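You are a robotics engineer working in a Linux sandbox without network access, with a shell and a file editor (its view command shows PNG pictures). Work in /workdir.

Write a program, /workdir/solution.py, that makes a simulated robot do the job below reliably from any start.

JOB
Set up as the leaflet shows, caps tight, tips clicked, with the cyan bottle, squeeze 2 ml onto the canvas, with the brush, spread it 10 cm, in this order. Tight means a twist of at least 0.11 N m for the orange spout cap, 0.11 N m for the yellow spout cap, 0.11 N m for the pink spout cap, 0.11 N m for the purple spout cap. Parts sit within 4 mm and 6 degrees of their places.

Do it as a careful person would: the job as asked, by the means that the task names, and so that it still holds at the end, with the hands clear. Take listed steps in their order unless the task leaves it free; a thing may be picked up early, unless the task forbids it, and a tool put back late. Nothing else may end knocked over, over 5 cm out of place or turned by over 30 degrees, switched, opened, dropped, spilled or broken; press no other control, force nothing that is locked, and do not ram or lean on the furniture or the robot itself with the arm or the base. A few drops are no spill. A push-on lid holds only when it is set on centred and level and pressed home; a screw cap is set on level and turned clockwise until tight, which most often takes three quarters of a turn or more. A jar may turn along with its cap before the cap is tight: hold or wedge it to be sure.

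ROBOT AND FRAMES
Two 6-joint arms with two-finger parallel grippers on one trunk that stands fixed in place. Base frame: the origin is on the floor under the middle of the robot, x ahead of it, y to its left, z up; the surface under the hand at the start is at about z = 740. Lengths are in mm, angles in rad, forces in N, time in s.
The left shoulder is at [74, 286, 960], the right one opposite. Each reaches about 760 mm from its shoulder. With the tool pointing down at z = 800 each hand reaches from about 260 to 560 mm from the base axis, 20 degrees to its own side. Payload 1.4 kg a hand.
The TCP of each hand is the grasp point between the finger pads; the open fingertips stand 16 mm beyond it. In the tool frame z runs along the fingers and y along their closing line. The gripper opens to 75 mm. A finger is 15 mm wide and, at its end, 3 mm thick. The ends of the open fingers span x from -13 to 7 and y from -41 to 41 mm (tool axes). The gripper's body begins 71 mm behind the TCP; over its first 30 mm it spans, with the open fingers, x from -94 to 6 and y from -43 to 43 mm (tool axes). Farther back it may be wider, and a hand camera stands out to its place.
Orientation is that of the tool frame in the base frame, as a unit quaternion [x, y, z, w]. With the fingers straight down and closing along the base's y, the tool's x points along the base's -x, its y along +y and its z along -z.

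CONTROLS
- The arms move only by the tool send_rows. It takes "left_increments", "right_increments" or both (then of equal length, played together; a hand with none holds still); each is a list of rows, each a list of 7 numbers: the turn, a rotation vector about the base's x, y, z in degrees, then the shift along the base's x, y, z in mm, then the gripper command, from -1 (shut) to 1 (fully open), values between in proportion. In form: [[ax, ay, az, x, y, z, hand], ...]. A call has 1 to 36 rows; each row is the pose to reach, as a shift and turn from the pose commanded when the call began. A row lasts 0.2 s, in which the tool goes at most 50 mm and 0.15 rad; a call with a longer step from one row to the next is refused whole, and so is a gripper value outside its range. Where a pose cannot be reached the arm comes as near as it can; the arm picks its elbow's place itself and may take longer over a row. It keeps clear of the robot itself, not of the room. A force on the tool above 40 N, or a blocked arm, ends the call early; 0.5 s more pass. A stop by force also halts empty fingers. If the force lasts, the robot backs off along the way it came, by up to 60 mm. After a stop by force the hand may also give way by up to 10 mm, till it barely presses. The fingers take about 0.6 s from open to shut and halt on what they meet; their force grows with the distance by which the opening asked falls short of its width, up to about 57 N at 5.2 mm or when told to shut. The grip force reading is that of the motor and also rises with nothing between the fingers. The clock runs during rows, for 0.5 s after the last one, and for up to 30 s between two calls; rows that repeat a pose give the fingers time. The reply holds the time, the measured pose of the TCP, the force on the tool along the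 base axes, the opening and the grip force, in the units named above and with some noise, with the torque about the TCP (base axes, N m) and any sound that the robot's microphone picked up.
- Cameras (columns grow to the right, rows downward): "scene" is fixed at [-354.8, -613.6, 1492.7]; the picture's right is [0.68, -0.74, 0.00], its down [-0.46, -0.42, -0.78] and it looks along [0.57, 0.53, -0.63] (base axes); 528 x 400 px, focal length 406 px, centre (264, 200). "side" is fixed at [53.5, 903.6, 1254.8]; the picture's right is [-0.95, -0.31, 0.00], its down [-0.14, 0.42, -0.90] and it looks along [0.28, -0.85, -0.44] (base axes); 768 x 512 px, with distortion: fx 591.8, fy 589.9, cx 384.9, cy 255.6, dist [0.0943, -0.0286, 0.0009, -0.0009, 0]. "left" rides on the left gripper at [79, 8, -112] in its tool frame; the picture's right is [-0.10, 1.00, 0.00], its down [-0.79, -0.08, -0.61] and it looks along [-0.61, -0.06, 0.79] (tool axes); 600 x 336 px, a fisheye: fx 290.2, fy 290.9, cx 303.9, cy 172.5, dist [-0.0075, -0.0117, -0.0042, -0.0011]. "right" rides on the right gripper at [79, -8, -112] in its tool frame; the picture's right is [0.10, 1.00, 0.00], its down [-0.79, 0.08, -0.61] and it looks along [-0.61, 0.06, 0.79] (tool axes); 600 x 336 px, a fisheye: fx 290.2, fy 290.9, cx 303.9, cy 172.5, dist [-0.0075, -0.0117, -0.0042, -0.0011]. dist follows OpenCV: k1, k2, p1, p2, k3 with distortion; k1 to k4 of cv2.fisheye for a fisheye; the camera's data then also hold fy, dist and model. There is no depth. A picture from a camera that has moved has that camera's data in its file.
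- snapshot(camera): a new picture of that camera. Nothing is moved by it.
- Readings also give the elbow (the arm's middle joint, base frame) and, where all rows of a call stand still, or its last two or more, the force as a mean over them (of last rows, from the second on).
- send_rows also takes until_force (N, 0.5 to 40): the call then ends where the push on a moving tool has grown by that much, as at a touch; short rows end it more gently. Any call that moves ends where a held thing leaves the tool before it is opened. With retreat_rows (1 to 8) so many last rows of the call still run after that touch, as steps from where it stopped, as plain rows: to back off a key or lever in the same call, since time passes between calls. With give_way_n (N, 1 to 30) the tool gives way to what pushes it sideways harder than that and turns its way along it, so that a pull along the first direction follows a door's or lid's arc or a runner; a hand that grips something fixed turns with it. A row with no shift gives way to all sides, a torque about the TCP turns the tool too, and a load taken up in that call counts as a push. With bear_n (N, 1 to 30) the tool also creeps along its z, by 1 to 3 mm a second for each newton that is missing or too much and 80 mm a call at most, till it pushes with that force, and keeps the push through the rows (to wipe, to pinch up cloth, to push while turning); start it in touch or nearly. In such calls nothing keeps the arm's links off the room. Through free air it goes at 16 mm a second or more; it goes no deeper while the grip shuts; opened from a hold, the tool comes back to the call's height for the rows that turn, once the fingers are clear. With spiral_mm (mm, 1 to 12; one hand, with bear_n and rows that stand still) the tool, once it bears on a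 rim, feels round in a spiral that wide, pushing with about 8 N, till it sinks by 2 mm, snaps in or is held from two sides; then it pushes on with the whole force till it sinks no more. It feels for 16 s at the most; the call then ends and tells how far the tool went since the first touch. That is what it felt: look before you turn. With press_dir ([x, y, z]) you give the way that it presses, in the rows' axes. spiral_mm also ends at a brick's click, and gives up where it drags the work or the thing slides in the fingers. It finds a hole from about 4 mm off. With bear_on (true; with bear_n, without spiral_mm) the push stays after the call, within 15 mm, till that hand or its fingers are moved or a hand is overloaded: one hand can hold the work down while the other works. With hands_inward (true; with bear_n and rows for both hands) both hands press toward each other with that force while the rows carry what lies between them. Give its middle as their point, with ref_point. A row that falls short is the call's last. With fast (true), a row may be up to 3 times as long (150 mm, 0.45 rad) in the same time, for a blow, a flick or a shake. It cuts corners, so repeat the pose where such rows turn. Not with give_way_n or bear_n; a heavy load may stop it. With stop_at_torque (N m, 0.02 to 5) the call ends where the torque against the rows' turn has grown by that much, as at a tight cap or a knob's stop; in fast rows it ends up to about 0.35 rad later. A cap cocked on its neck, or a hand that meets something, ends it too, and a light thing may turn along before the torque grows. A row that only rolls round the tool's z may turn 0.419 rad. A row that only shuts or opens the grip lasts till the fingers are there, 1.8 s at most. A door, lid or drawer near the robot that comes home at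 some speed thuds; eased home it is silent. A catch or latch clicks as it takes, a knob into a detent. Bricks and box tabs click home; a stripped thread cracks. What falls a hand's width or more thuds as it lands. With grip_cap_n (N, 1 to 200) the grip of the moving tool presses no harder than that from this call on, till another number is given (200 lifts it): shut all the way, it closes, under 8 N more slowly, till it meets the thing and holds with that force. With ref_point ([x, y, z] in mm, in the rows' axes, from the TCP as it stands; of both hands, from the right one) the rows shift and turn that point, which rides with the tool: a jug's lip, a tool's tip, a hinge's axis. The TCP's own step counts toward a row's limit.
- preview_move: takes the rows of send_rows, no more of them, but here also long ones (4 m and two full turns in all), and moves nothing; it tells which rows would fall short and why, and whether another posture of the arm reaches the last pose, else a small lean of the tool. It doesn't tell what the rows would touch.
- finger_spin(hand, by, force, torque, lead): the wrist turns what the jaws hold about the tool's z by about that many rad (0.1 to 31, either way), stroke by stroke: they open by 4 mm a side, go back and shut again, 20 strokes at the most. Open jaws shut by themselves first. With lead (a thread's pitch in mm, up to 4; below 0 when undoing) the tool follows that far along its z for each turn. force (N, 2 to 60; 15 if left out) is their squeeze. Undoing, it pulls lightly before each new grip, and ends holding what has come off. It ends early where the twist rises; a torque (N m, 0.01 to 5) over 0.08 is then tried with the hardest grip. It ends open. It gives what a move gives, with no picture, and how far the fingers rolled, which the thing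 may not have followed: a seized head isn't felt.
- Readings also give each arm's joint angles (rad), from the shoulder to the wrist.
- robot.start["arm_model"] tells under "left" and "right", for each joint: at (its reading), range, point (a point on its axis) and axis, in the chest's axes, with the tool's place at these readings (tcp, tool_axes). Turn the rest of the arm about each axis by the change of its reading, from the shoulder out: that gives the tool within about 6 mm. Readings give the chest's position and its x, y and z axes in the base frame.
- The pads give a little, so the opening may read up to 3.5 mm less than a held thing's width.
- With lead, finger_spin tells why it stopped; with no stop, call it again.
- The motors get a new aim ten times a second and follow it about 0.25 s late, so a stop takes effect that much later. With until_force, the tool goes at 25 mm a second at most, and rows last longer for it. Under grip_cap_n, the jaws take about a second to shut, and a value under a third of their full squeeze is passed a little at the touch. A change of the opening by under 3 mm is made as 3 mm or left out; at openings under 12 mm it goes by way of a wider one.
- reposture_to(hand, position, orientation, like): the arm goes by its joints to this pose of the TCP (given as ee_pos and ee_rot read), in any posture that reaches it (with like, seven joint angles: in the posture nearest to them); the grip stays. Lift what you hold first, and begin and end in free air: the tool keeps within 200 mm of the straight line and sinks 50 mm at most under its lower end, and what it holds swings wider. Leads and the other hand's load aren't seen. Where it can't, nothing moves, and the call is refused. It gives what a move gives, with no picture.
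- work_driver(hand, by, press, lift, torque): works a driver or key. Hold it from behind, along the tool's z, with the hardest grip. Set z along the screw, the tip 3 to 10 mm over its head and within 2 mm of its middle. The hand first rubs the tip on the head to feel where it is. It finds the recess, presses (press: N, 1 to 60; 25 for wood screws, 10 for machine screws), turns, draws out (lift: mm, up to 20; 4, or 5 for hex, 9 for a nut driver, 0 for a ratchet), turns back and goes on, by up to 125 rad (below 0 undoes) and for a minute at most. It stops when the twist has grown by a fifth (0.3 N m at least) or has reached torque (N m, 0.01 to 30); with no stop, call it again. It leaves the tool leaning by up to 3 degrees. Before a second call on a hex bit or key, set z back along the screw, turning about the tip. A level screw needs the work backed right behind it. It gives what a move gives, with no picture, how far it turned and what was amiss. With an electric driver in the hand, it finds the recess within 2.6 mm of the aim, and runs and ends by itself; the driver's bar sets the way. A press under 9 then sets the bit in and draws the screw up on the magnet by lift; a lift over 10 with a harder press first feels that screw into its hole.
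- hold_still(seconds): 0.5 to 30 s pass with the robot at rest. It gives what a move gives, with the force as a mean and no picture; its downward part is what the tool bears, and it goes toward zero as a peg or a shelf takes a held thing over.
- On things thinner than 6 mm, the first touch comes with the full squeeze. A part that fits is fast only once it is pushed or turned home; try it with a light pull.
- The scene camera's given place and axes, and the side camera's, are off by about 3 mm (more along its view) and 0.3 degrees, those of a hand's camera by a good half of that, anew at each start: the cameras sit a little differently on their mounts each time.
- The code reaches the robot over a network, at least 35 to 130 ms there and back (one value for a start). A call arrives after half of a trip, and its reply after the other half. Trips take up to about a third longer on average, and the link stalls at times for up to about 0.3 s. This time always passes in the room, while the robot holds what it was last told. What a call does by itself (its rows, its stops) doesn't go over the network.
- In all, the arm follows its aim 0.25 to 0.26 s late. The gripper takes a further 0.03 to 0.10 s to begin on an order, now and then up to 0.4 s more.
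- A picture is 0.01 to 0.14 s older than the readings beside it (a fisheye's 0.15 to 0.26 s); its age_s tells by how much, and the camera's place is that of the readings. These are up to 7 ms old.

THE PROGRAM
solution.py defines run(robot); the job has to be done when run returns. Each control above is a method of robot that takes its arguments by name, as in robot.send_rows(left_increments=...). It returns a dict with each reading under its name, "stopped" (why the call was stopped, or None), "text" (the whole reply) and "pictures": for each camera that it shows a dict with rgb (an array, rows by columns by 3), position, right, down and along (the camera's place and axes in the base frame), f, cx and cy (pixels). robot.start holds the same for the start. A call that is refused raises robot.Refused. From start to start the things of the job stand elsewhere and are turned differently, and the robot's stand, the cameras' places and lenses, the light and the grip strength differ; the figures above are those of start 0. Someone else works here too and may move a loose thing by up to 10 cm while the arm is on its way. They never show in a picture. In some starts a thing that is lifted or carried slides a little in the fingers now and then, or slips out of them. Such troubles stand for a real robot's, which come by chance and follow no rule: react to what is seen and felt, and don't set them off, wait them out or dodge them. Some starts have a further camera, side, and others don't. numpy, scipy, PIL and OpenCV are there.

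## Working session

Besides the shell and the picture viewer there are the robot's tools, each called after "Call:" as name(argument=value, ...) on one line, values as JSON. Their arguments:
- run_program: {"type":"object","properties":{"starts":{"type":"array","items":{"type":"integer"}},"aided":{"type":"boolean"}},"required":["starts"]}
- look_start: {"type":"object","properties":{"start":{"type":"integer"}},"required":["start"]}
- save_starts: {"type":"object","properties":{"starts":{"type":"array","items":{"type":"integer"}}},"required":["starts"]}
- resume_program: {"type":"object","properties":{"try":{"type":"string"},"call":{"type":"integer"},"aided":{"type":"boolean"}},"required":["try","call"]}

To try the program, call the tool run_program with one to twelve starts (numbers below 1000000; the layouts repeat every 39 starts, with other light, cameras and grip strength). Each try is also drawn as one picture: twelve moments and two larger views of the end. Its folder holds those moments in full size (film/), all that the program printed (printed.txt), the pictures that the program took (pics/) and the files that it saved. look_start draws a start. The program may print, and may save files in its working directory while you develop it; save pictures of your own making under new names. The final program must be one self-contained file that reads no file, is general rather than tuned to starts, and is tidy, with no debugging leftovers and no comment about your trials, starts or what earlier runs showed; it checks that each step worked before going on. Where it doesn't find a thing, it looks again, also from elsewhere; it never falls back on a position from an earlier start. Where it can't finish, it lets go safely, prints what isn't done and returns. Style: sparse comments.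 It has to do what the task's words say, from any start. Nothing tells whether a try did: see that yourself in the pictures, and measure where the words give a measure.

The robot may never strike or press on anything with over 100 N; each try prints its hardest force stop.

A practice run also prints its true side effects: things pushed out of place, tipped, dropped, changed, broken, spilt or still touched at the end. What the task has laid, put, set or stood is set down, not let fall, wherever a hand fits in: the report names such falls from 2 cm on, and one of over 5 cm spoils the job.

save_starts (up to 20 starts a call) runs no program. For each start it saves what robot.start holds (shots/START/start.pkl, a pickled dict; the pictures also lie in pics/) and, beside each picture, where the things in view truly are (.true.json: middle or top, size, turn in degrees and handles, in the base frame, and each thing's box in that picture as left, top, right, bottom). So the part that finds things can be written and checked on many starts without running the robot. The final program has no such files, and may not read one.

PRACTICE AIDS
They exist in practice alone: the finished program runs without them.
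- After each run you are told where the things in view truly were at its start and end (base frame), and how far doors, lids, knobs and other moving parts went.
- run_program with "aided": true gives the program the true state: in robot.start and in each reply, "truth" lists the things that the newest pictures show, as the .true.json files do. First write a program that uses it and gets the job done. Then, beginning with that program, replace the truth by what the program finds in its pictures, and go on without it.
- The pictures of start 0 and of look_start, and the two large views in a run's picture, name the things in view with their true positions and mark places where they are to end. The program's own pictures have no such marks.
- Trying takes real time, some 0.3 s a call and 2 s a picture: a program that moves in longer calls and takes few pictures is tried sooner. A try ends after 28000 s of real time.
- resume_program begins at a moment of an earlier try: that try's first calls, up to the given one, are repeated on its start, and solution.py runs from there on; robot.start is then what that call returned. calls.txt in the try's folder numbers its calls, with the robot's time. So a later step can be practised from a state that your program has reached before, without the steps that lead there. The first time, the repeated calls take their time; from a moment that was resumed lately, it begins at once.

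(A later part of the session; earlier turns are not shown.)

```bash
cd /workdir/w; cat src/h_paint.py
```

```text
# ---------------------------------------------------------------- painting

NOZZLE, DRAWN_BACK, BRISTLES = shift(0, 0, -158), shift(0, 0, -50), shift(-120, 0, -4)
CANVAS_TOP = CANVAS_LEVEL + 17.6
DOSE, STROKE, OVERRUN = 2.0, 100.0, 18.0
CELL, JOG, THROW = 0.5, 4.0, 13.0


def shows(view, points, hiders):
    """Whether points lie in a picture and clear of the hands and of other things."""
    clear = view.clear * (1 - view.silhouette([hull for thing in hiders for hull in thing.hulls()], 3))
    return view.sample(clear, view.project(points), False) > 0


def paint_patch(view, surface, halves, place, hiders):
    """The cells of a level surface that the patch of cyan paint nearest to a place on it covers."""
    xs, ys = (np.arange(-half, half, CELL) for half in halves)
    cells = grid(xs, ys, [1.0]).reshape(len(xs), len(ys), 3)
    pixels, shown = view.project(apply(surface, cells)), shows(view, apply(surface, cells), hiders)
    labels, count = ndimage.label(ndimage.binary_opening((view.sample(view.layer("teal"), pixels) > 0.5) & shown, iterations=3))
    if count == 0:
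        return np.zeros((0, 3))
    nearness = np.exp(-(norm(cells[..., :2] - place[:2]) / 25) ** 2)
    patch = labels == 1 + ndimage.sum(nearness, labels, np.arange(count) + 1).argmax()
    around = ndimage.binary_dilation(patch, iterations=8) & shown
    red = view.sample(view.layer("colour")[..., 0].copy(), pixels)
    edge = (np.median(red[patch]) + np.median(red[ndimage.binary_dilation(around, iterations=4) & ~around])) / 2
    patch = ndimage.binary_fill_holes(around & (red < edge) | ndimage.binary_erosion(patch, iterations=3))
    DEV.patch(view, pixels, patch)  # dev
    return cells[patch]


def volume_of(cells):
    """A low guess at the ml in a round blob, by the widest circle in it; a wider blob also stands thicker."""
    if len(cells) < 20:
        return 0.0
    index = np.round((cells[:, :2] - cells[:, :2].min(0)) / CELL).astype(int) + 1
    mask = np.zeros(index.max(0) + 2, bool)
    mask[tuple(index.T)] = True
    radius = ndimage.distance_transform_edt(mask).max() * CELL
    DEV.note("blob diameter", 2 * radius, 2 * np.sqrt(len(cells) / np.pi) * CELL)  # dev
    return 1.37e-3 * (np.pi * radius ** 2) ** 1.15


class Painter(Job):
    spot, way = None, None
    squeeze, volume, depth, reach = 12.0, 0.0, 3.0, 0.0

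    def aims(self, arm, place, hold):
        """Poses of the cyan bottle with its nozzle over a place, and what each costs with a hold."""
        azimuth, dip, spin = grid(np.arange(0, 360, 15), (20, 30, 40), np.arange(0, 360, 15)).T * DEG
        poses = shift(*place) @ turn("z", azimuth) @ shift(-THROW, 0, 32) @ turn("y", np.pi / 2 + dip) @ turn("z", spin) @ NOZZLE
        way = np.array([poses @ hold, poses @ DRAWN_BACK @ hold])
        return poses, self.rate_way(arm, way, 45, (self.cyan,), True) + 12 * (dip - 35 * DEG) ** 2 + 8 * way[0, :, 2, 1] ** 2

    def plan_squeeze(self, place):
        """The best way to take the cyan bottle and point it at a place: (cost, arm, hold)."""
        arm, holds = self.nearest(self.cyan.pose[:3, 3]), holds_of(self.cyan)
        costs = self.rate(arm, self.cyan, Site(None, self.cyan.pose), holds)
        costs += [[self.aims(arm, place, hold)[1].min()] for hold in holds]
        tilt, spin = np.unravel_index(costs.argmin(), costs.shape)
        return costs.min(), arm, spins_of(self.cyan)[spin] @ holds[tilt]

    def plan_stroke(self, start, end):
        """The best way to drag the bristles from start to end: (cost, arm, hold, the brush's slant)."""
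        azimuth, pitch = grid(np.arange(0, 360, 12), (22, 30)).T * DEG
        slants = turn("z", azimuth) @ turn("y", pitch) @ BRISTLES
        trailing = np.c_[np.cos(azimuth), np.sin(azimuth)] @ (start - end)[:2] / norm(start - end)
        way = shift(*np.array([start, (start + end) / 2, end, start + (0, 0, 30), end + (0, 0, 30)]).T)[:, None] @ slants
        holds, best = holds_of(self.brush), (np.inf,)
        for arm in self.arms:
            for hold, cost in zip(holds, self.rate(arm, self.brush, Site(None, self.brush.pose), holds)[:, 0]):
                if cost < best[0]:
                    there = self.rate_way(arm, way @ hold, 18, (self.brush,)) + 2 * (np.pi - lean(slants @ hold)) ** 2
                    there += np.where(trailing > -0.1, 8 * (1 - trailing) ** 2, np.inf)
                    if cost + there.min() < best[0]:
                        best = cost + there.min(), arm, hold, slants[there.argmin()]
        return best

    def plan_painting(self):
        """Where on the canvas the paint is to go, and which way it is to be spread."""
        options = []
        for side in 1, -1:
            ends = np.array([(-15, side * 55, 17.6), (-15, side * (55 - STROKE - OVERRUN), 17.6)])
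            start, end = apply(self.canvas.pose, ends)
            a, b = self.plan_squeeze(start), self.plan_stroke(start, end)
            DEV.note("painting", side, a[0], b[0], *([b[1].side, 180 - lean(b[2]) / DEG, heading(b[3]) / DEG, lean(b[3]) / DEG, 180 - lean(b[3] @ b[2]) / DEG] if len(b) > 1 else []))  # dev
            options.append((a[0] + b[0], ends[0], np.array([0.0, -side, 0.0])))
        return min(options, key=lambda option: option[0])[1:]

    def paint_cells(self, view, hiders):
        return paint_patch(view, self.canvas.pose @ shift(0, 0, 17.6), (60, 123), self.spot, hiders)

    def aside(self, arm, tool, place):
        """A pose near a given one in which the hand does not hide a place from the other hand's camera."""
        other, offsets = self.other(arm), grid(np.arange(-150, 151, 30), np.arange(-150, 151, 30), (0, 30))
        ray = (other.pose @ self.calibration.mount(other.side))[:3, 3] - place
        way = np.array([shift(*offsets.T * share) @ tool for share in (1, 0.5)])
        centres, radii = arm.balls(arm.motors(way[0]), arm.gap)
        gaps = (norm(np.cross(centres - place, ray / norm(ray))) - radii).min(-1)
        cost = self.rate_way(arm, way, arm.gap, (), True) + norm(offsets) / 30 + np.interp(gaps, (0, 24), (30, 0))
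        cost += crowding(self.apart((centres, radii), other, other.q) - 35)
        DEV.note("aside", offsets[cost.argmin()], cost.min(), gaps[cost.argmin()], gaps[norm(offsets) == 0])  # dev
        return way[0, cost.argmin()] if np.isfinite(cost.min()) else tool

    def pulse(self, arm, tool, rows):
        """Squeezes briefly; the hand keeps moving, since rows that only change the grip last longer."""
        arm.glide(shift(0, 0, JOG) @ tool)
        DEV.t0 = DEV.t  # dev
        arm.play(arm.motors(shift(0, 0, [JOG / 2, 0][-rows:]) @ tool), grip_cap_n=self.squeeze)
        DEV.note("pulse lasted", DEV.t - DEV.t0)  # dev
        arm.play(arm.motors(shift(0, 0, [JOG / 2, JOG, JOG, JOG]) @ tool), grip_cap_n=LIGHT)

    def dose(self, arm, pose, place):
        """Squeezes the held bottle at a pose, pulse by pulse, and measures the blob after each."""
        aim, back = pose @ inverse(self.cyan.local), pose @ DRAWN_BACK @ inverse(self.cyan.local)
        aside, dry = self.aside(arm, back, place), 0
        while self.volume < DOSE:
            self.pulse(arm, aim, 1 if self.volume > 0.5 and not dry else 2)
            arm.glide(back)
            arm.glide(aside, 24.0)
            view, hiders = self.look(self.other(arm)), [self.cyan, arm.fingers()]
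            volume = volume_of(self.paint_cells(view, hiders))
            DEV.note("DOSE", self.squeeze, "volume", volume, shows(view, place + grid((-8, 8), (-8, 8), [0]), hiders))  # dev
            if volume < DOSE and not shows(view, place + grid((-8, 8), (-8, 8), [0]), hiders).all():
                raise Failed("the paint cannot be watched")
            dry, self.volume = (dry + 1) * (volume < self.volume + 0.1), volume
            self.squeeze = min(self.squeeze + (dry > 1), 16.0)
            if dry > 2:
                raise Failed("too little paint comes out")

    def squeeze_paint(self):
        cyan = self.cyan
        if self.spot is not None:
            self.volume = volume_of(self.view_paint())
        if self.volume >= DOSE:
            return
        self.locate(cyan)
        if cyan.home is not None:
            self.tidy(cyan)
        if self.spot is None:
            self.locate(self.brush, np.inf)
            self.spot, self.way = self.plan_painting()
        place = apply(self.canvas.pose, self.spot)[0]
        cost, arm, hold = self.plan_squeeze(place)
        if np.isinf(cost):
            raise Failed("the cyan bottle cannot be brought over the canvas")
        self.pick(arm, cyan, hold)
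        self.measure(arm, None, False)
        DEV.dose_test(self, arm)  # dev
        poses, costs = self.aims(arm, place, inverse(cyan.local))
        pose = poses[costs.argmin()]
        DEV.note("aim", costs.min(), lean(pose) / DEG - 90, "az", np.arctan2(pose[1, 2], pose[0, 2]) / DEG, "closing", (pose @ inverse(cyan.local))[2, 1])  # dev
        if np.isinf(costs.min()):
            raise Failed("the cyan bottle lies badly in the hand")
        arm.grip(0, LIGHT)
        self.travel(arm, arm.motors(pose @ inverse(cyan.local)))
        self.watch(arm, place, (self.canvas,), False, 22.0)
        self.measure(arm, None, False)
        self.dose(arm, pose, place)
        self.put_away(arm)

    def view_paint(self):
        return self.paint_cells(self.check_canvas(), [arm.fingers() for arm in self.arms])

    def find_paint(self):
        cells = self.view_paint()
        DEV.note("BLOB from above", volume_of(cells) * 1.6 / 1.37, cells.mean(0) if len(cells) else "", self.spot)  # dev
        if len(cells) == 0:
            raise Failed("no paint is seen on the canvas")
        self.spot = np.r_[cells.mean(0)[:2], 17.6]

    def spread_paint(self):
        brush = self.brush
        self.locate(brush, 2.0)
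        start, end = apply(self.canvas.pose, [self.spot - 15 * self.way, self.spot + (STROKE + OVERRUN) * self.way])
        cost, *plan = self.plan_stroke(start, end)
        if np.isinf(cost):
            raise Failed("the brush cannot be brought over the canvas")
        arm, hold, slant = plan
        self.pick(arm, brush, hold)

        def tool(share, height):
            return shift(0, 0, height) @ shift(*(start + np.multiply.outer(share, end - start)).T) @ slant @ inverse(brush.local)

        self.travel(arm, arm.motors(tool(0, 30)))
        self.measure(arm, None, self.watch(arm, apply(self.canvas.pose, (0, 0, 18))[0], (self.canvas,), False))
        self.park(self.other(arm))
        for _ in range(2):
            self.travel(arm, arm.motors(tool(0, 30)))
            arm.settle(tool(0, 10))
            shares = np.r_[np.zeros(4), np.linspace(0, 1, 25)]
            arm.wiggle(arm.motors(tool(shares, np.interp(np.arange(29), (0, 3), (7, -self.depth)))), np.full(29, 1.0))
            DEV.note("stroked at depth", self.depth, difference(arm.pose, tool(1, -self.depth)) * D6)  # dev
            arm.glide(tool(1, 30))
            self.depth = min(self.depth + 2, 12)
        self.put_away(arm)
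        self.reach = ((self.view_paint() - self.spot) @ self.way).max(initial=0.0)
        DEV.note("SMEAR", self.reach)  # dev
        if self.reach < STROKE + 3:
            raise Failed("the paint is not spread far enough")
        if self.canvas_miss() > 3.6:
            self.place_canvas()

    def steps(self):
        """The job's steps in their order, each as (name, method, arguments...)."""
        parts = ("bottle", self.place_bottle), ("cap", self.screw), ("tip", self.fit_tip)
        return [*((f"riser {k + 1}", self.place_riser, k) for k in range(len(FRAMES))), ("canvas", self.place_canvas),
                *((f"{colour} {part}", step, k) for part, step in parts for k, colour in enumerate(COLOURS)),
                ("drip cup", self.place_cup), ("checking the canvas", self.place_canvas, 3.2),
                ("squeezing the paint", self.squeeze_paint), ("cyan bottle back", self.tidy, self.cyan),
                ("finding the paint", self.find_paint), ("spreading the paint", self.spread_paint), ("brush back", self.tidy, self.brush)]


def run(robot):
    job = Painter(robot)
    steps = job.steps()
    try:
        job.survey()
        while steps:
            job.insist(*steps[0][1:])
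            steps.pop(0)
        print(f"Done: about {job.volume:.1f} ml of paint, spread by {job.reach / 10:.1f} cm.")
    except Exception as trouble:
        print(f"Stopped: {trouble}. Not done: {', '.join(step[0] for step in steps)}.")
    job.withdraw()
```

```bash
cd /workdir/w; cat src/d_arm.py; cat build.py
```

```text
# ---------------------------------------------------------------- moving an arm

STIFFNESS = np.array([80.0, 80.0, 80.0, 10.0, 10.0, 10.0])
FRICTION = np.array([4.5, 11.0, -11.0, 9.0, -5.0, 4.5]) * 1e-3
FINGER_BALLS = np.array([(3.5, 1.5, 14.5, 2), (-4, 1.5, 12.5, 2), (2.5, 2.5, 3, 3), (-12, 2.5, 1, 3), (1.5, 4, -11, 5),
                         (-10, 4, -11, 5), (-22, 3, -12, 5), (-2, 8, -28, 10), (-28, 5, -28, 9), (-7, 13, -50, 16),
                         (-35, 10, -52, 16), (-7, 13, -64, 16), (-55, 10, -64, 18)], float)
HAND_BALLS = np.vstack([np.c_[grid((-12, -44, -76), (-26, 0, 26), [-86]), np.full(9, 23)],
                        [(-44, 0, -115, 36), (-44, 0, -150, 38), (8, 0, -113, 13), (32, 0, -113, 12), (56, 0, -113, 12)]])


def ramp(length, stride):
    """Shares of a way for successive rows, easing in and out."""
    count = max(int(np.ceil(length / stride)), 1)
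    speeds = np.r_[0.5, np.ones(count - 1), 0.5] if count < 3 else np.r_[0.35, 0.7, np.ones(count - 2), 0.65, 0.3]
    return np.cumsum(speeds) / speeds.sum()


class Arm:
    """One arm. Its joints are springs with friction, so a force is made by aiming them past their goals."""

    def __init__(self, robot, calibration, side):
        self.robot, self.calibration, self.side = robot, calibration, side
        self.read(robot.start)
        self.goal, self.aim, self.opening = self.q, self.q, self.gap
        self.drift, self.trim, self.bias, self.bare_bias = np.zeros((4, 6))
        self.force, self.adrift, self.heard = np.zeros(3), False, ""
        self.held, self.hold, self.grasp, self.held_gap = None, None, None, 0.0

    def read(self, reply):
        pose = rigid(reply[self.side + "_ee_pos"], Rotation.from_quat(reply[self.side + "_ee_rot"]).as_matrix())
        self.q = solve_joints(inverse(FEET[self.side]) @ pose)
        self.gap = reply[self.side + "_finger_gap"]

    @property
    def pose(self):
        return self.calibration.tool(self.side, self.q, self.drift, self.trim)

    @property
    def target(self):
        return self.calibration.tool(self.side, self.goal, self.drift, self.trim)

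    def motors(self, poses):
        return self.calibration.motors(self.side, poses, self.drift, self.trim)

    def fingers(self):
        """The fingers as a thing that hides others; they are as dark as a hollow."""
        fingers = Thing("fingers", "fingers", pieces=[Piece(hull, "hollow") for hull in finger_hulls(self.gap)])
        fingers.put(self.pose)
        return fingers

    def balls(self, q, gap, load=True):
        """Centres and radii of balls that cover the fingers, the hand, what it holds, and the arm."""
        frames = links(q + self.calibration.joint_error(self.side, q, 0.0) + self.trim)
        shoulder, elbow, pitch, yaw, tool = (self.calibration.foot(self.side) @ frame for frame in frames)
        finger = FINGER_BALLS + (0, gap / 2, 0, 0)
        hand = np.vstack([np.stack([finger, finger * (1, -1, 1, 1)], 1).reshape(-1, 4), HAND_BALLS,
                          np.r_[self.calibration.mount(self.side)[:3, 3], 16]])
        if load and self.held is not None:
            filling = self.held.balls()
            hand = np.vstack([hand, np.c_[apply(self.held.local, filling[:, :3]), filling[:, 3]]])
        centres = [apply(tool, hand[:, :3]), apply(yaw, [(0, 0, 0), (0, 0, 35)]),
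                   apply(pitch, [(0, 0, 0)]), apply(elbow @ turn("y", q[..., 2] - np.pi / 2), grid((0, 60, 120, 180), [0], [50])),
                   apply(shoulder @ turn("y", q[..., 1]), grid([0], [0], (140, 200, 264)))]
        return np.concatenate(centres, -2), np.r_[hand[:, 3], np.full(10, 45.0)]

    def windup(self, q, force):
        """How far the aims must lead the joints for the tool to exert a force."""
        places = links(q[..., None, :] + np.vstack([np.zeros(6), np.eye(6) * 1e-5]))[-1][..., :3, 3]
        return ((places[..., 1:, :] - places[..., :1, :]) * force[..., None, :]).sum(-1) / 1e-2 / STIFFNESS

    def play(self, path, opening=None, force=None, rest=0, shake=0.0, **options):
        """Goes through joint angles, one set a row; tells whether it got through.

        Opening and force may be given for each row; a single force is built up evenly on the way.
        """
        path, force = np.array(path), self.force if force is None else np.asarray(force, float)
        if joint_room(path).min() < min(joint_room(self.goal), 0) - 0.01:
            raise Failed("a place is out of reach")
        forces = force if force.ndim > 1 else np.linspace(self.force, force, len(path) + 1)[1:]
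        openings = np.broadcast_to(self.opening if opening is None else opening, len(path))
        rows = np.c_[path + self.windup(path, forces) + self.bias + shake, openings]
        for q in path:
            self.drift, self.goal = np.clip(self.drift + (q - self.goal) / 0.0016, -1, 1), q
        self.force = forces[-1]
        return self.send(np.vstack([rows] + [rows[-1]] * rest), **options)

    def send(self, wanted, **options):
        """Sends rows of joint aims and opening, split where a step is too long."""
        rows, last = [], self.aim
        for aim, opening in zip(np.clip(wanted[:, :6], JOINT_LOW - 0.03, JOINT_HIGH + 0.03), wanted[:, 6]):
            step = difference(*links(np.array([aim, last]))[-1])
            count = 1 + int(max(norm(step[:3]) / 47, norm(step[3:]) / 0.14))
            rows += [np.r_[between, opening] for between in np.linspace(last, aim, count + 1)[1:]]
            last = aim
        self.heard = ""
        through = all(self.call(part, **options) for part in np.array_split(np.array(rows), 1 + (len(rows) - 1) // 36))
        if not through:
            self.find_aim(0 if self.held else self.gap + 4)
        if self.held and self.gap < 0.6 * self.held_gap:
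            thing, pose = self.held, self.held.pose
            self.forget(shift(*pose[:2, 3], thing.level) @ turn("z", heading(pose)))
            thing.lost = True
            raise Failed(f"the {thing.name} slipped from the fingers")
        return through

    def find_aim(self, opening):
        """A stop or a pose out of reach changes the robot's aim; the arm shows the new one once it is shaken to rest."""
        self.goal, self.aim, self.force, self.adrift = self.q, self.q + self.bias, np.zeros(3), False
        shake = np.outer(np.r_[np.linspace(2.3, 0.5, 10) * (-1) ** np.arange(10), 0], FRICTION)
        self.call(np.c_[self.aim + shake, np.full(len(shake), opening)])
        self.goal, self.aim = self.q, self.q + self.bias

    def call(self, rows, **options):
        steps = difference(links(rows[:, :6])[-1], links(self.aim)[-1])
        increments = np.c_[steps[:, 3:] / DEG, steps[:, :3], np.clip(rows[:, 6] / 37.5 - 1, -1, 1)]
        try:
            reply = self.robot.send_rows(**{self.side + "_increments": increments.tolist()}, **options)
        except self.robot.Refused as refusal:
            self.goal, self.force = self.q, np.zeros(3)
            raise Failed(f"a move was refused: {refusal}") from refusal
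        self.read(reply)
        self.aim, self.opening = rows[-1, :6], rows[-1, 6]
        self.heard += " ".join(line for line in reply["text"].splitlines() if line.startswith("heard"))
        self.adrift |= "out of reach" in reply["text"]
        DEV.sent(self, reply, options)  # dev
        return not reply["stopped"]

    def follow(self, corners, stride, opening, rest):
        """Goes straight in joint space from corner to corner. Fingers open at once, but close only on arrival."""
        if self.adrift:
            self.find_aim(self.opening)
        corners = np.vstack([self.goal, corners])
        length = np.r_[0, np.cumsum(joint_way(corners[:-1], corners[1:]) + 1e-6)]
        at = ramp(length[-1], stride) * length[-1]
        if opening is not None:
            opening = np.where(np.arange(len(at)) < len(at) - 2, max(opening, self.opening), opening)
        return self.play(np.stack([np.interp(at, length, c) for c in corners.T], 1), opening, rest=rest)

    def glide(self, pose, stride=12.0, **options):
        """Goes straight to a pose."""
        step = difference(pose, self.target)
        shares = ramp(max(norm(step[:3]), 250 * norm(step[3:])), stride)
        return self.play(self.motors(nudged(self.target, shares[:, None] * step)), **options)

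    def wiggle(self, path, amplitudes):
        """Goes along a path with a shake that takes the friction out of the joints."""
        shake = np.outer(np.r_[amplitudes * (-1) ** np.arange(len(path)), 0], FRICTION)
        through = self.play(np.vstack([path, path[-1]]), shake=shake)
        self.drift = np.zeros(6)
        return through

    def settle(self, pose):
        """Comes to rest at a near pose, and learns from the miss."""
        if self.adrift:
            self.find_aim(self.opening)
        self.drift = np.zeros(6)
        want = self.motors(pose)
        lead = int(joint_way(self.goal, want) / 10)
        path = np.vstack([np.linspace(self.goal, want, lead + 2)[1:], np.tile(want, (10, 1))])
        if self.wiggle(path, np.r_[np.zeros(lead), np.linspace(2.3, 0.5, 11)]):
            miss = difference(pose, self.pose)
            DEV.note("settle", miss * (1, 1, 1, 1000, 1000, 1000))  # dev
            if norm(miss[:3]) > 20:
                raise Failed("something is in the hand's way")
            self.bias = self.bias + (not self.adrift) * np.interp(norm(miss[:2]), (0.8, 2.5), (0.3, 0.8)) * (want - self.q)

    def take(self, thing, hold, miss=np.eye(4)):
        thing.carrier, thing.local = self, inverse(hold @ miss)
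        self.held, self.hold, self.grasp, self.held_gap, self.bare_bias = thing, hold, thing.local, self.gap, self.bias

    def forget(self, pose, carrier=None):
        """Notes that the held thing is now at a pose of its own."""
        self.held.put(pose, carrier)
        self.held.doubt = resting(self.held, 2.0)
        self.held, self.bias = None, self.bare_bias

    def grip(self, opening, squeeze=None):
        return self.send(np.r_[self.aim, opening][None], **({} if squeeze is None else {"grip_cap_n": squeeze}))


def joint_way(a, b):
    """About how far the hand goes between two sets of joint angles."""
    return norm((a - b) * (450, 400, 350, 330, 330, 300))
import sys,glob,re
src=''.join(open(f).read() for f in sorted(glob.glob('/workdir/w/src/*.py')))
if len(sys.argv)>1 and sys.argv[1]=='final':
    src=''.join(l for l in src.splitlines(True) if not l.rstrip().endswith('# dev'))
else:
    src+=open('/workdir/w/devhooks.py').read()+''.join('\n\n'+open(f).read() for f in sys.argv[1:])
compile(src,'solution.py','exec')
open('/workdir/solution.py','w').write(src); print(len(src.splitlines()),'lines')
```

```bash
cd /workdir/w; cat src/g_job.py; cat y5.py; cat t99.py; cat t100.py; cat sm.sh; cat lg.sh; cat mockall.sh
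```

```text
# ---------------------------------------------------------------- the job

CAP_START, CAP_SEAT, PITCH = 103.3, 97.3, 3.0
CANVAS_LEVEL = MAT + 60.5


def canvas_holds():
    """Level tool poses in the canvas's frame that pinch its edge."""
    edges = [(side * 60, y, 90 + side * 90) for y in np.arange(-112, 113, 16) for side in (1, -1)]
    edges += [(x, side * 122, -90 * side) for x in np.arange(-48, 49, 8) for side in (1, -1)]
    x, y, azimuth, roll = np.array([(x, y, azimuth + swing, roll) for x, y, azimuth in edges
                                    for swing in range(-55, 56, 5) for roll in (90, -90)]).T
    return hand_pose(np.c_[x, y, np.full(len(x), 8.6)], azimuth * DEG, np.pi / 2) @ turn("z", roll * DEG)


def dipped(tool, angle, pivot=None):
    """Points a level tool downward by an angle, about the middle of its pads or another pivot."""
    pivot = apply(tool, (0, 0, 8))[..., 0, :] if pivot is None else pivot
    return swung(tool, pivot, np.cross((0, 0, 1), tool[..., :3, 2]) * np.asarray(angle)[..., None])


class Job(Hands):
    canvas_dip = 0.0

    def place_riser(self, k):
        site = Site(self.tray, shift(*FRAMES[k], MAT), 5.0)
        waiting = self.risers[k:]
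        waiting.sort(key=lambda riser: -1 if riser.site else np.inf if riser.lost else self.leg(riser, Site(None, riser.pose), site)[0])
        self.risers[k:] = waiting
        self.move(waiting[0], site)

    def least_dip(self, arm, pose, holds):
        """For each hold on the canvas, how far the hand must point downward to reach it, and at what further cost."""
        dips, costs = np.full((2, len(holds)), np.inf)
        for dip in np.array([0, 3, 5, 7, 10, 13, 16, 20, 24, 28]) * DEG:
            left = np.isinf(dips)
            tools = dipped(pose @ holds[left], dip)
            cost = self.rate_way(arm, np.array([tools, clear_of(self.canvas, tools), shift(0, 0, 35) @ tools]), 36, (self.canvas,))
            dips[left], costs[left] = np.where(cost < 9, dip, np.inf), cost
        return dips, costs

    def place_canvas(self, tolerance=2.6):
        canvas, arm, allowance = self.canvas, self.arms[0], np.zeros(2)
        canvas.site = Site(self.tray, shift(0, 0, CANVAS_LEVEL))
        if canvas.carrier is not self.tray:
            self.locate(canvas, 0.0)
        if abs(canvas.pose[2, 3] - CANVAS_LEVEL) < 3:
            self.check_canvas()
        for attempt in range(5):
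            if canvas.carrier is self.tray and self.canvas_miss() < min(tolerance + 0.2 * attempt, 3.6):
                return
            self.take_canvas(arm)
            self.lay_canvas(arm, allowance)
            allowance = np.clip(allowance - 0.7 * canvas.local[:2, 3], -8, 8)
        if self.canvas_miss() > 3.6:
            raise Failed("the canvas does not lie in its place")

    def canvas_miss(self):
        return max(norm(self.canvas.local[:2, 3]), abs(heading(self.canvas.local)) / DEG)

    def take_canvas(self, arm):
        canvas, holds = self.canvas, canvas_holds()
        body = np.vstack([HAND_BALLS, np.r_[MOUNTS[arm.side][:3, 3], 18]])
        holds = holds[(canvas.distance(apply(holds, body[:, :3]), np.eye(4)) - body[:, 3]).min(1) > 10]
        end_dips, end_costs = self.least_dip(arm, self.tray.pose @ shift(0, 0, CANVAS_LEVEL), holds)
        holds, end_dips, end_costs = (rows[np.isfinite(end_dips)] for rows in (holds, end_dips, end_costs))
        dips, costs = self.least_dip(arm, canvas.pose, holds)
        costs += end_costs + (dips / (6 * DEG)) ** 2 + end_dips / DEG
        if not np.isfinite(costs).any():
            raise Failed("the canvas cannot be reached")
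        hold, dip, self.canvas_dip = (rows[costs.argmin()] for rows in (holds, dips, end_dips))
        DEV.note("canvas hold", hold[:2, 3], np.arctan2(hold[1, 2], hold[0, 2]) / DEG, hold[2, 1], dip / DEG, self.canvas_dip / DEG, costs.min())  # dev

        canvas.home = planned = canvas.pose
        tool = dipped(planned @ hold, dip)
        self.travel(arm, arm.motors(clear_of(canvas, tool)), 44)
        DEV.draw(self, self.look(arm), "canvas pick", [canvas])  # dev
        arm.settle(clear_of(canvas, tool, 0.6))
        arm.wiggle(arm.motors(tool @ shift(0, 0, np.linspace(-24, 0, 8))), np.linspace(1.3, 0.6, 8))
        DEV.note("at grasp", difference(tool, arm.pose) * D6)  # dev
        arm.grip(0, canvas.grip.squeeze)
        DEV.note("gripped", difference(tool, arm.pose) * D6)  # dev
        if abs(arm.gap - canvas.grip.width + 1) > 4:
            arm.grip(44)
            arm.glide(clear_of(canvas, arm.target), 8.0)
            raise Failed("the fingers missed the canvas")
        arm.take(canvas, hold)
        sunk = planned[2, 3] - apply(arm.target @ canvas.local, canvas.points)[:, 2].min()
        arm.glide(shift(0, 0, sunk + 25) @ arm.target, force=(0, 0, canvas.grip.weight))

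    def slid(self, arm, views):
        """Unlike the small things, the canvas can also swing far between the pads."""
        if arm.held is not self.canvas:
            return super().slid(arm, views)
        canvas, others = self.canvas, self.standing()
        near = fit_thing(canvas, canvas.pose, self.in_hand(arm, 3.0, 3.0), views, others)[0]
        far = track(canvas, self.in_hand(arm, 5.0, 7.0), views, others)[0]
        return far if likeness(canvas, far, views, others)[0] > likeness(canvas, near, views, others)[0] + 0.12 else None

    def lay_canvas(self, arm, allowance):
        """Sets the far edge of the canvas on the risers and lets the near one down."""
        canvas, dip = self.canvas, self.canvas_dip

        def level():
            """A canvas that is let down from a slant slides a little away from the hand."""
            tool = self.tray.pose @ shift(*allowance, CANVAS_LEVEL) @ inverse(canvas.local)
            return shift(*tool[:2, 2] * -9 * dip) @ tool

        corners = apply(self.tray.pose, grid((-58, 58), (-121, 121), [CANVAS_LEVEL]))
        pivot = corners[(corners @ level()[:3, 2]).argmax()]

        def slanted(height):
            return shift(0, 0, height) @ dipped(level(), dip, pivot)

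        self.travel(arm, arm.motors(slanted(30)))
        self.watch(arm, apply(canvas.pose, canvas.middle)[0], (), False)
        self.measure(arm, self.tray, True, 3.0, 3.0)
        for _ in range(3):
            arm.settle(slanted(8))
            self.measure(arm, self.tray, True, 1.5, 1.0)
            DEV.note("canvas miss", difference(arm.pose, slanted(8)) * D6)  # dev
            if norm(difference(arm.pose, slanted(8))[:2]) < 1.5:
                break
        arm.wiggle(arm.motors(slanted(np.linspace(7, -2, 7))), np.linspace(1.2, 0.6, 7))
        DEV.note("touched", difference(arm.pose, slanted(0)) * D6)  # dev
        DEV.draw(self, self.look(self.other(arm)), "touched", [canvas])  # dev
        share = np.linspace(0, 1, 11)[1:]
        tools = dipped(dipped(level(), dip * (1 - share), pivot), dip * share)
        arm.forget(self.tray.pose @ shift(0, 0, CANVAS_LEVEL), self.tray)
        canvas.level = CANVAS_LEVEL
        arm.play(arm.motors(tools), np.interp(share, (0, 0.3, 0.6, 1), (13, 21, 27, 36)), np.zeros(3), rest=1)
        DEV.draw(self, self.look(self.other(arm)), "lowered", [canvas])  # dev
        arm.glide(clear_of(canvas, arm.target), 8.0)
        self.check_canvas(self.look(self.other(arm)))

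    def check_canvas(self, view=None):
        """Measures where the canvas lies on the risers; gives the view."""
        canvas = self.canvas
        if view is None or not self.refit(canvas, view, 15.0, wide=True):
            marks = apply(canvas.pose, grid((-45, -15, 15, 45), np.arange(-110, 111, 44), [17.6]))
            view = self.look_at(marks.mean(0), (canvas,), CANVAS_LEVEL + 160, marks=marks)
            if view is None or not self.refit(canvas, view, 15.0, wide=True):
                canvas.put(canvas.pose)
                canvas.lost = True
                raise Failed("the canvas is not on the risers")
        canvas.put(canvas.pose, self.tray)
        self.gauge({canvas: spread((3, 3, 0.5), (0.3, 0.3, 2))}, [view])
        canvas.local = shift(*canvas.local[:2, 3], CANVAS_LEVEL) @ turn("z", heading(canvas.local))
        DEV.note("PLACED canvas", difference(canvas.local, shift(0, 0, CANVAS_LEVEL)) * D6, DEV.true(canvas), self.tray.pose[:2, 3])  # dev
        return view

    def put_away(self, arm):
        if arm.held is self.canvas:
            self.lay_canvas(arm, np.zeros(2))
        else:
            super().put_away(arm)

    def place_bottle(self, k):
        self.move(self.bottles[k], Site(self.tray, shift(*HOLES[k], MAT), RACK_TOP - MAT))

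    def sweep(self, cap):
        """The best arm and hold for turning a cap, and the angles between which the hand can swing about it."""
        holds, best = holds_of(cap), (-np.inf,)
        seat = Site(cap.carrier, shift(0, 0, CAP_SEAT), -12)
        for arm in self.arms:
            # A hand that presses sinks at the back, so its camera needs room above the canvas.
            cameras = (seat.pose @ spins_of(cap) @ holds[:, None] @ MOUNTS[arm.side])[..., :3, 3]
            usable = (self.rate(arm, cap, seat, holds) < 9) & (self.canvas.distance(cameras) > 32)
            entered = np.isfinite(self.rate(arm, cap, Site(seat.carrier, seat.local), holds))
            for hold, tilt, free, entries in zip(holds, TILTS, usable, entered):
                for first in np.flatnonzero(free & ~np.roll(free, 1)):
                    span = 10 * (np.roll(free, -first).argmin() - 1)
                    merit = np.log(min(span, 170) + 1) - 1.5 * tilt ** 2
                    if merit > best[0] and entries[(first + span // 20) % 36]:
                        best = merit, arm, hold, 10 * first * DEG, (10 * first + span) * DEG
        if len(best) < 2 or best[3] == best[4]:
            raise Failed(f"the {cap.name} cannot be turned")
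        DEV.note("sweep", best[1].side, 180 - lean(best[2]) / DEG, best[3] / DEG, best[4] / DEG)  # dev
        return best[1:]

    def cap_height(self, arm, cap):
        self.gauge({**self.stack(cap.carrier), cap: spread((0.3, 0.3, 2.5), (0.5, 0.5, 0.01))}, [self.look(arm)])
        cap.local = shift(0, 0, cap.local[2, 3])
        DEV.note("cap height", cap.local[2, 3])  # dev
        return cap.local[2, 3]

    def stroke(self, arm, tool, start, end, press, hard):
        """Grips the cap, turns it while pressing the bottle down so that it stays, lets go and swings back."""
        count = int(np.ceil(abs(end - start) / 0.12))
        if hard:
            angles, loads = np.linspace(start, end, 9), np.interp(np.arange(9), (0, 2, 6), (0, 0.5, 1))
        else:
            angles, loads = np.r_[start, start, np.linspace(start, end, count + 1)], np.r_[0, 0.6, np.ones(count + 1)]
        back = end + (start - end) * ramp(abs(end - start), 0.13)
        easing = np.array([0.7, 0.35, 0] if hard else [0.4, 0])
        openings = np.r_[np.zeros(len(angles) + len(easing) + 1), np.full(len(back) + 1, 45)]
        angles, loads = np.r_[angles, np.full(len(easing) + 2, end), back], press * np.r_[loads, easing, np.zeros(len(back) + 2)]
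        for _ in range(3):
            if arm.play(arm.motors(tool(angles, -loads / 6)), openings, np.outer(loads, (0, 0, -1)), grip_cap_n=200):
                return
            arm.grip(45)
            arm.glide(tool(end, 12))
            arm.glide(tool(start, 12), 24.0)
            arm.settle(tool(start, 1))

    def screw(self, k):
        cap = self.caps[k]
        if cap.carrier is not self.bottles[k] or cap.lost:
            self.set_cap(k)
        arm, hold, low, high = self.sweep(cap)
        base, middle, half = cap.carrier.pose, (low + high) / 2, min((high - low) / 2, 22 * DEG)

        def tool(angle, height=0.0):
            return shift(*cap.pose[:3, 3]) @ shift(0, 0, height) @ turn("z", heading(base) + angle) @ hold

        self.park(self.other(arm))
        self.travel(arm, arm.motors(tool(middle, 24)), 45)
        self.look(arm)
        shares = ramp(max(high - middle, 0.4), 0.13)
        arm.play(arm.motors(tool(middle + shares * (high - middle), 24 - 23 * shares)))
        arm.settle(tool(high, 1))
        way = max(self.cap_height(arm, cap), CAP_START) - CAP_SEAT + 0.4
        for _ in range(3):
            angle = way / PITCH * 2 * np.pi
            count = int(np.ceil(angle / (high - low)))
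            for _ in range(count):
                self.stroke(arm, tool, high, high - angle / count, 8, False)
                cap.local = shift(0, 0, max(cap.local[2, 3] - way / count, CAP_SEAT))
            self.calibration.loosen_tray(1.0, 0.2)
            way = self.cap_height(arm, cap) - CAP_SEAT + 0.7
            if way < 1.3:
                break
        cap.local = shift(0, 0, CAP_SEAT)
        DEV.truth(self, cap)  # dev
        arm.play(arm.motors(tool(np.linspace(high, middle + half, 2 + int((high - middle - half) / 0.12)))))
        give = norm(difference(*links(arm.goal + np.array([arm.windup(arm.goal, np.array([0, 0, -1.0])), np.zeros(6)]))[-1])[:3])
        DEV.note("give", give)  # dev
        for _ in range(3):
            self.stroke(arm, tool, middle + half, middle - half, min(22, 195 / give), True)
            DEV.truth(self, cap)  # dev
        above = self.cap_height(arm, cap) - CAP_SEAT
        arm.glide(tool(middle, RISE))
        if above > 1.3:
            raise Failed(f"the {cap.name} does not go down its thread")
        cap.local = shift(0, 0, CAP_SEAT)

    def set_cap(self, k):
        self.move(self.caps[k], Site(self.bottles[k], shift(0, 0, CAP_START), 110 - CAP_START))

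    def fit_tip(self, k):
        self.move(self.tips[k], Site(self.caps[k], shift(0, 0, 29.5), 10.5))

    def place_cup(self):
        self.move(self.cup, Site(self.tray, shift(*HOLES[4], MAT), RACK_TOP - MAT))
def dose_test(w, arm):
    cyan = w.cyan
    spots = grid((-28, 22), (-90, -30, 30, 90), [17.6])
    wanted = [(50, 0.0), (30, 0.0), (15, 0.0), (30, 0.75), (50, 0.6), (0, 0.0), (40, 0.0), (60, 0.0)]
    free = list(range(len(spots)))
    for dip, closing in wanted:
        best = (np.inf,)
        for i in free:
            place = apply(w.canvas.pose, spots[i])[0]
            azimuth, spin = grid(np.arange(0, 360, 15), np.arange(0, 360, 10)).T * DEG
            poses = shift(*place + (0, 0, 32 + 0.5 * max(30 - dip, 0))) @ turn("z", azimuth) @ turn("y", np.pi / 2 + dip * DEG) @ turn("z", spin) @ NOZZLE
            tools = poses @ inverse(cyan.local)
            cost = w.rate_way(arm, np.array([tools, poses @ DRAWN_BACK @ inverse(cyan.local)]), 45, (cyan,), True) + 200 * (np.abs(tools[:, 2, 1]) - closing) ** 2
            if cost.min() < best[0]: best = cost.min(), i, poses[cost.argmin()]
        if best[0] > 25:
            DEV.note("DOSETEST none", dip, closing, best[0]); continue
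        _, i, pose = best; free.remove(i); place = apply(w.canvas.pose, spots[i])[0]
        try:
            w.travel(arm, arm.motors(pose @ inverse(cyan.local)))
            w.watch(arm, place, (w.canvas,), False, 22.0)
            for _ in range(2):
                arm.glide(pose @ inverse(cyan.local)); w.pulse(arm, 12.0); arm.glide(pose @ DRAWN_BACK @ inverse(cyan.local))
                cells = paint_patch(w.look(w.other(arm)), w.canvas.pose @ shift(*spots[i][:2], 17.6), (28, 29), np.zeros(3), [cyan, arm.fingers()])
                DEV.note("DOSETEST dip", dip, "closing", (pose @ inverse(cyan.local))[2, 1], "volume", volume_of(cells), cells.mean(0) if len(cells) else "", "az", np.arctan2(pose[1, 2], pose[0, 2]) / DEG)
        except Failed as e:
            DEV.note("TROUBLE", e)
    w.put_away(arm)
    raise StopIteration


DEV.dose_test = lambda *a: None


def run(robot):
    w = Painter(Counting(robot)); w.survey(); DEV.save(w, "survey")
    if start_number() in DOSERS: DEV.dose_test = dose_test
    for name, *step in w.steps():
        DEV.note("STEP", name)
        if start_number() in DOSERS and name == "spreading it": continue
        try:
            w.insist(*step)
        except Failed as e:
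            DEV.note("GAVE UP", name, e); print("GAVE UP", name, e)
            if any(a.held for a in w.arms): break
        except StopIteration:
            pass
        except Exception:
            import traceback; DEV.note("CRASH", traceback.format_exc()); print("CRASH", name)
            try: w.recover()
            except Exception: break
        DEV.save(w, name.replace(" ", "_"))
    w.withdraw(); DEV.save(w, "end")
    print(f"volume {w.volume:.2f} reach {w.reach:.0f}")


DOSERS = ()
from dev import *
os.makedirs('/tmp/rp',exist_ok=True); os.chdir('/tmp/rp')
class Stop(Exception): pass
def stop(*a,**k): raise Stop
notes=[]
for run in '036_start54','036_start60','036_start57','036_start62','036_start63':
    R=Replay(run); w=thaw(f'/workdir/runs/{run}/state_checking_the_canvas.pkl',R); R.i=1+DEV.calls
    DEV.note=lambda *a: (a[0] in ('aside','aim')) and print(run,*a)
    w.pulse=stop
    try: w.squeeze_paint()
    except Stop: pass
    except AssertionError as e: print(run,'diverged',e)
DEV.note=lambda *a: (a[0] in ('plan','set aside','sweep')) and print('  ',*a)
w=thaw('/workdir/runs/036_start58/state_orange_bottle.pkl',Replay('036_start58')); print(58)
w.plan(w.bottles[0],w.bottles[0].site)
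w=thaw('/workdir/runs/036_start64/state_orange_cap.pkl',Replay('036_start64')); print(64)
w.pick=lambda *a: None; 
def sd(arm,stop): print('   set down at',stop.pose[:3,3]); w.moved=stop
w.set_down=sd
site=Site(w.bottles[1], shift(0, 0, CAP_START), 110 - CAP_START)
c=w.plan(w.caps[1],site)[0]; print(w.make_room(w.caps[1],site,6,c-6))
w.cyan.put(w.moved.pose); w.plan(w.caps[1],site)
w=thaw('/workdir/runs/036_start64/state_yellow_cap.pkl',Replay('036_start64')); w.pick=lambda *a: None; w.set_down=sd
for d in (0,0),(3,0),(6,0),(-3,0):
    w.caps[2].put(shift(778.45+d[0],-432.7,740)); 
    try: w.fetch(w.caps[2])
    except Failed as e: print(e)
w=thaw('/workdir/runs/036_start55/state_orange_cap.pkl',Replay('036_start55')); w.sweep(w.caps[0])
from dev import *
import re
os.makedirs('/tmp/rp',exist_ok=True); os.chdir('/tmp/rp')
w=thaw('/workdir/runs/037_start72/state_checking_the_canvas.pkl',Replay('037_start72'))
t=w.cyan; print(t.pose[:3,3]); H=holds_of(t)
for a in w.arms:
    c=w.rate(a,t,Site(None,t.pose),H); print(a.side,c.min(1),c.argmin(1)*10)
    i,j=np.unravel_index(c.argmin(),c.shape); tool=t.pose@spins_of(t)[j]@H[i]
    for s in 0,.7,1: q=a.motors(clear_of(t,tool,s)); print(s,q,joint_room(q),w.clearance(a,q[None],59,(t,),False,False))
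place=apply(w.canvas.pose,(-15,-55,17.6))[0]
for a in w.arms: print([round(float(w.aims(a,place,h)[1].min()),1) for h in H])
# body contacts
w=thaw('/workdir/runs/037_start74/state_pink_bottle.pkl',Replay('037_start74'))
for f in sorted(glob.glob('/workdir/runs/0[23]*/log.txt')):
    if "meet the robot" not in open(f).read(): continue
    run=f.split('/')[3]
    try: R=replies(run)
    except Exception: continue
    for n,k,r in R[1:]:
        m=re.search(r"(left|right) hand out of reach.*meet the robot.*short by ([\d.]+)",r['text'])
        if m:
            s=m[1]; a=w.arms[s=='right']; o=w.other(a); a.read(r); o.read(r)
            a.trim=0*a.trim; c,rr=a.balls(a.q[None],a.gap,False); d=(w.plate.distance(c)-rr)[0]; i=d.argmin()
            foot=(np.hypot(*(c[0,:41,:2]-FEET[s][:2,3]).T)-rr[:41]); j=foot.argmin()
            print(run,s,a.q,'plate',d[i].round(),i,c[0,i].round(),'foot',foot[j].round(),j,c[0,j].round(),'other',w.apart((c,rr),o,o.q).round())
#!/bin/bash
cd /workdir/runs
for d in $1_*; do echo "== $d $(grep -E 'DOSE ' $d/log.txt | awk '{printf "%s:%s ", $5, $7}') above $(grep BLOB $d/log.txt | awk '{printf "%s ", $7}') smear $(grep SMEAR $d/log.txt | awk '{printf "%s ", $5}') slid $(grep -c SLID $d/log.txt)"; grep -hE "TROUBLE|GAVE|CRASH" $d/log.txt | cut -c1-150; done
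#!/bin/bash
# lg.sh run from to [n] [extra exclusion]
awk -v a="$2" -v b="$3" '{c=substr($1,2)+0} c>=a && c<=b' /workdir/runs/$1/log.txt | grep -v "TEXT \['stops so far: [0-9]*'\]\|   gauge\|viewpoints\|\] tray \|\] view \|seek .* None\|SAVED${5:+\|$5}" | sed -E 's/ c[0-9]+\]/]/; s/ F \[.*T \[[^]]*\]//; s/np.float64//g; s/lag \[[^]]*\] //; s/([0-9]\.[0-9]{2})[0-9]+/\1/g; s/  +/ /g' | cut -c1-170 | head -${4:-60}
#!/bin/bash
for r in "$@"; do echo "== $r: $(nice -n 19 python t20.py $r 2>&1 | grep -v ' sim \|^  \|Traceback' | tail -2 | cut -c1-150 | tr '\n' ' ')"; done
```

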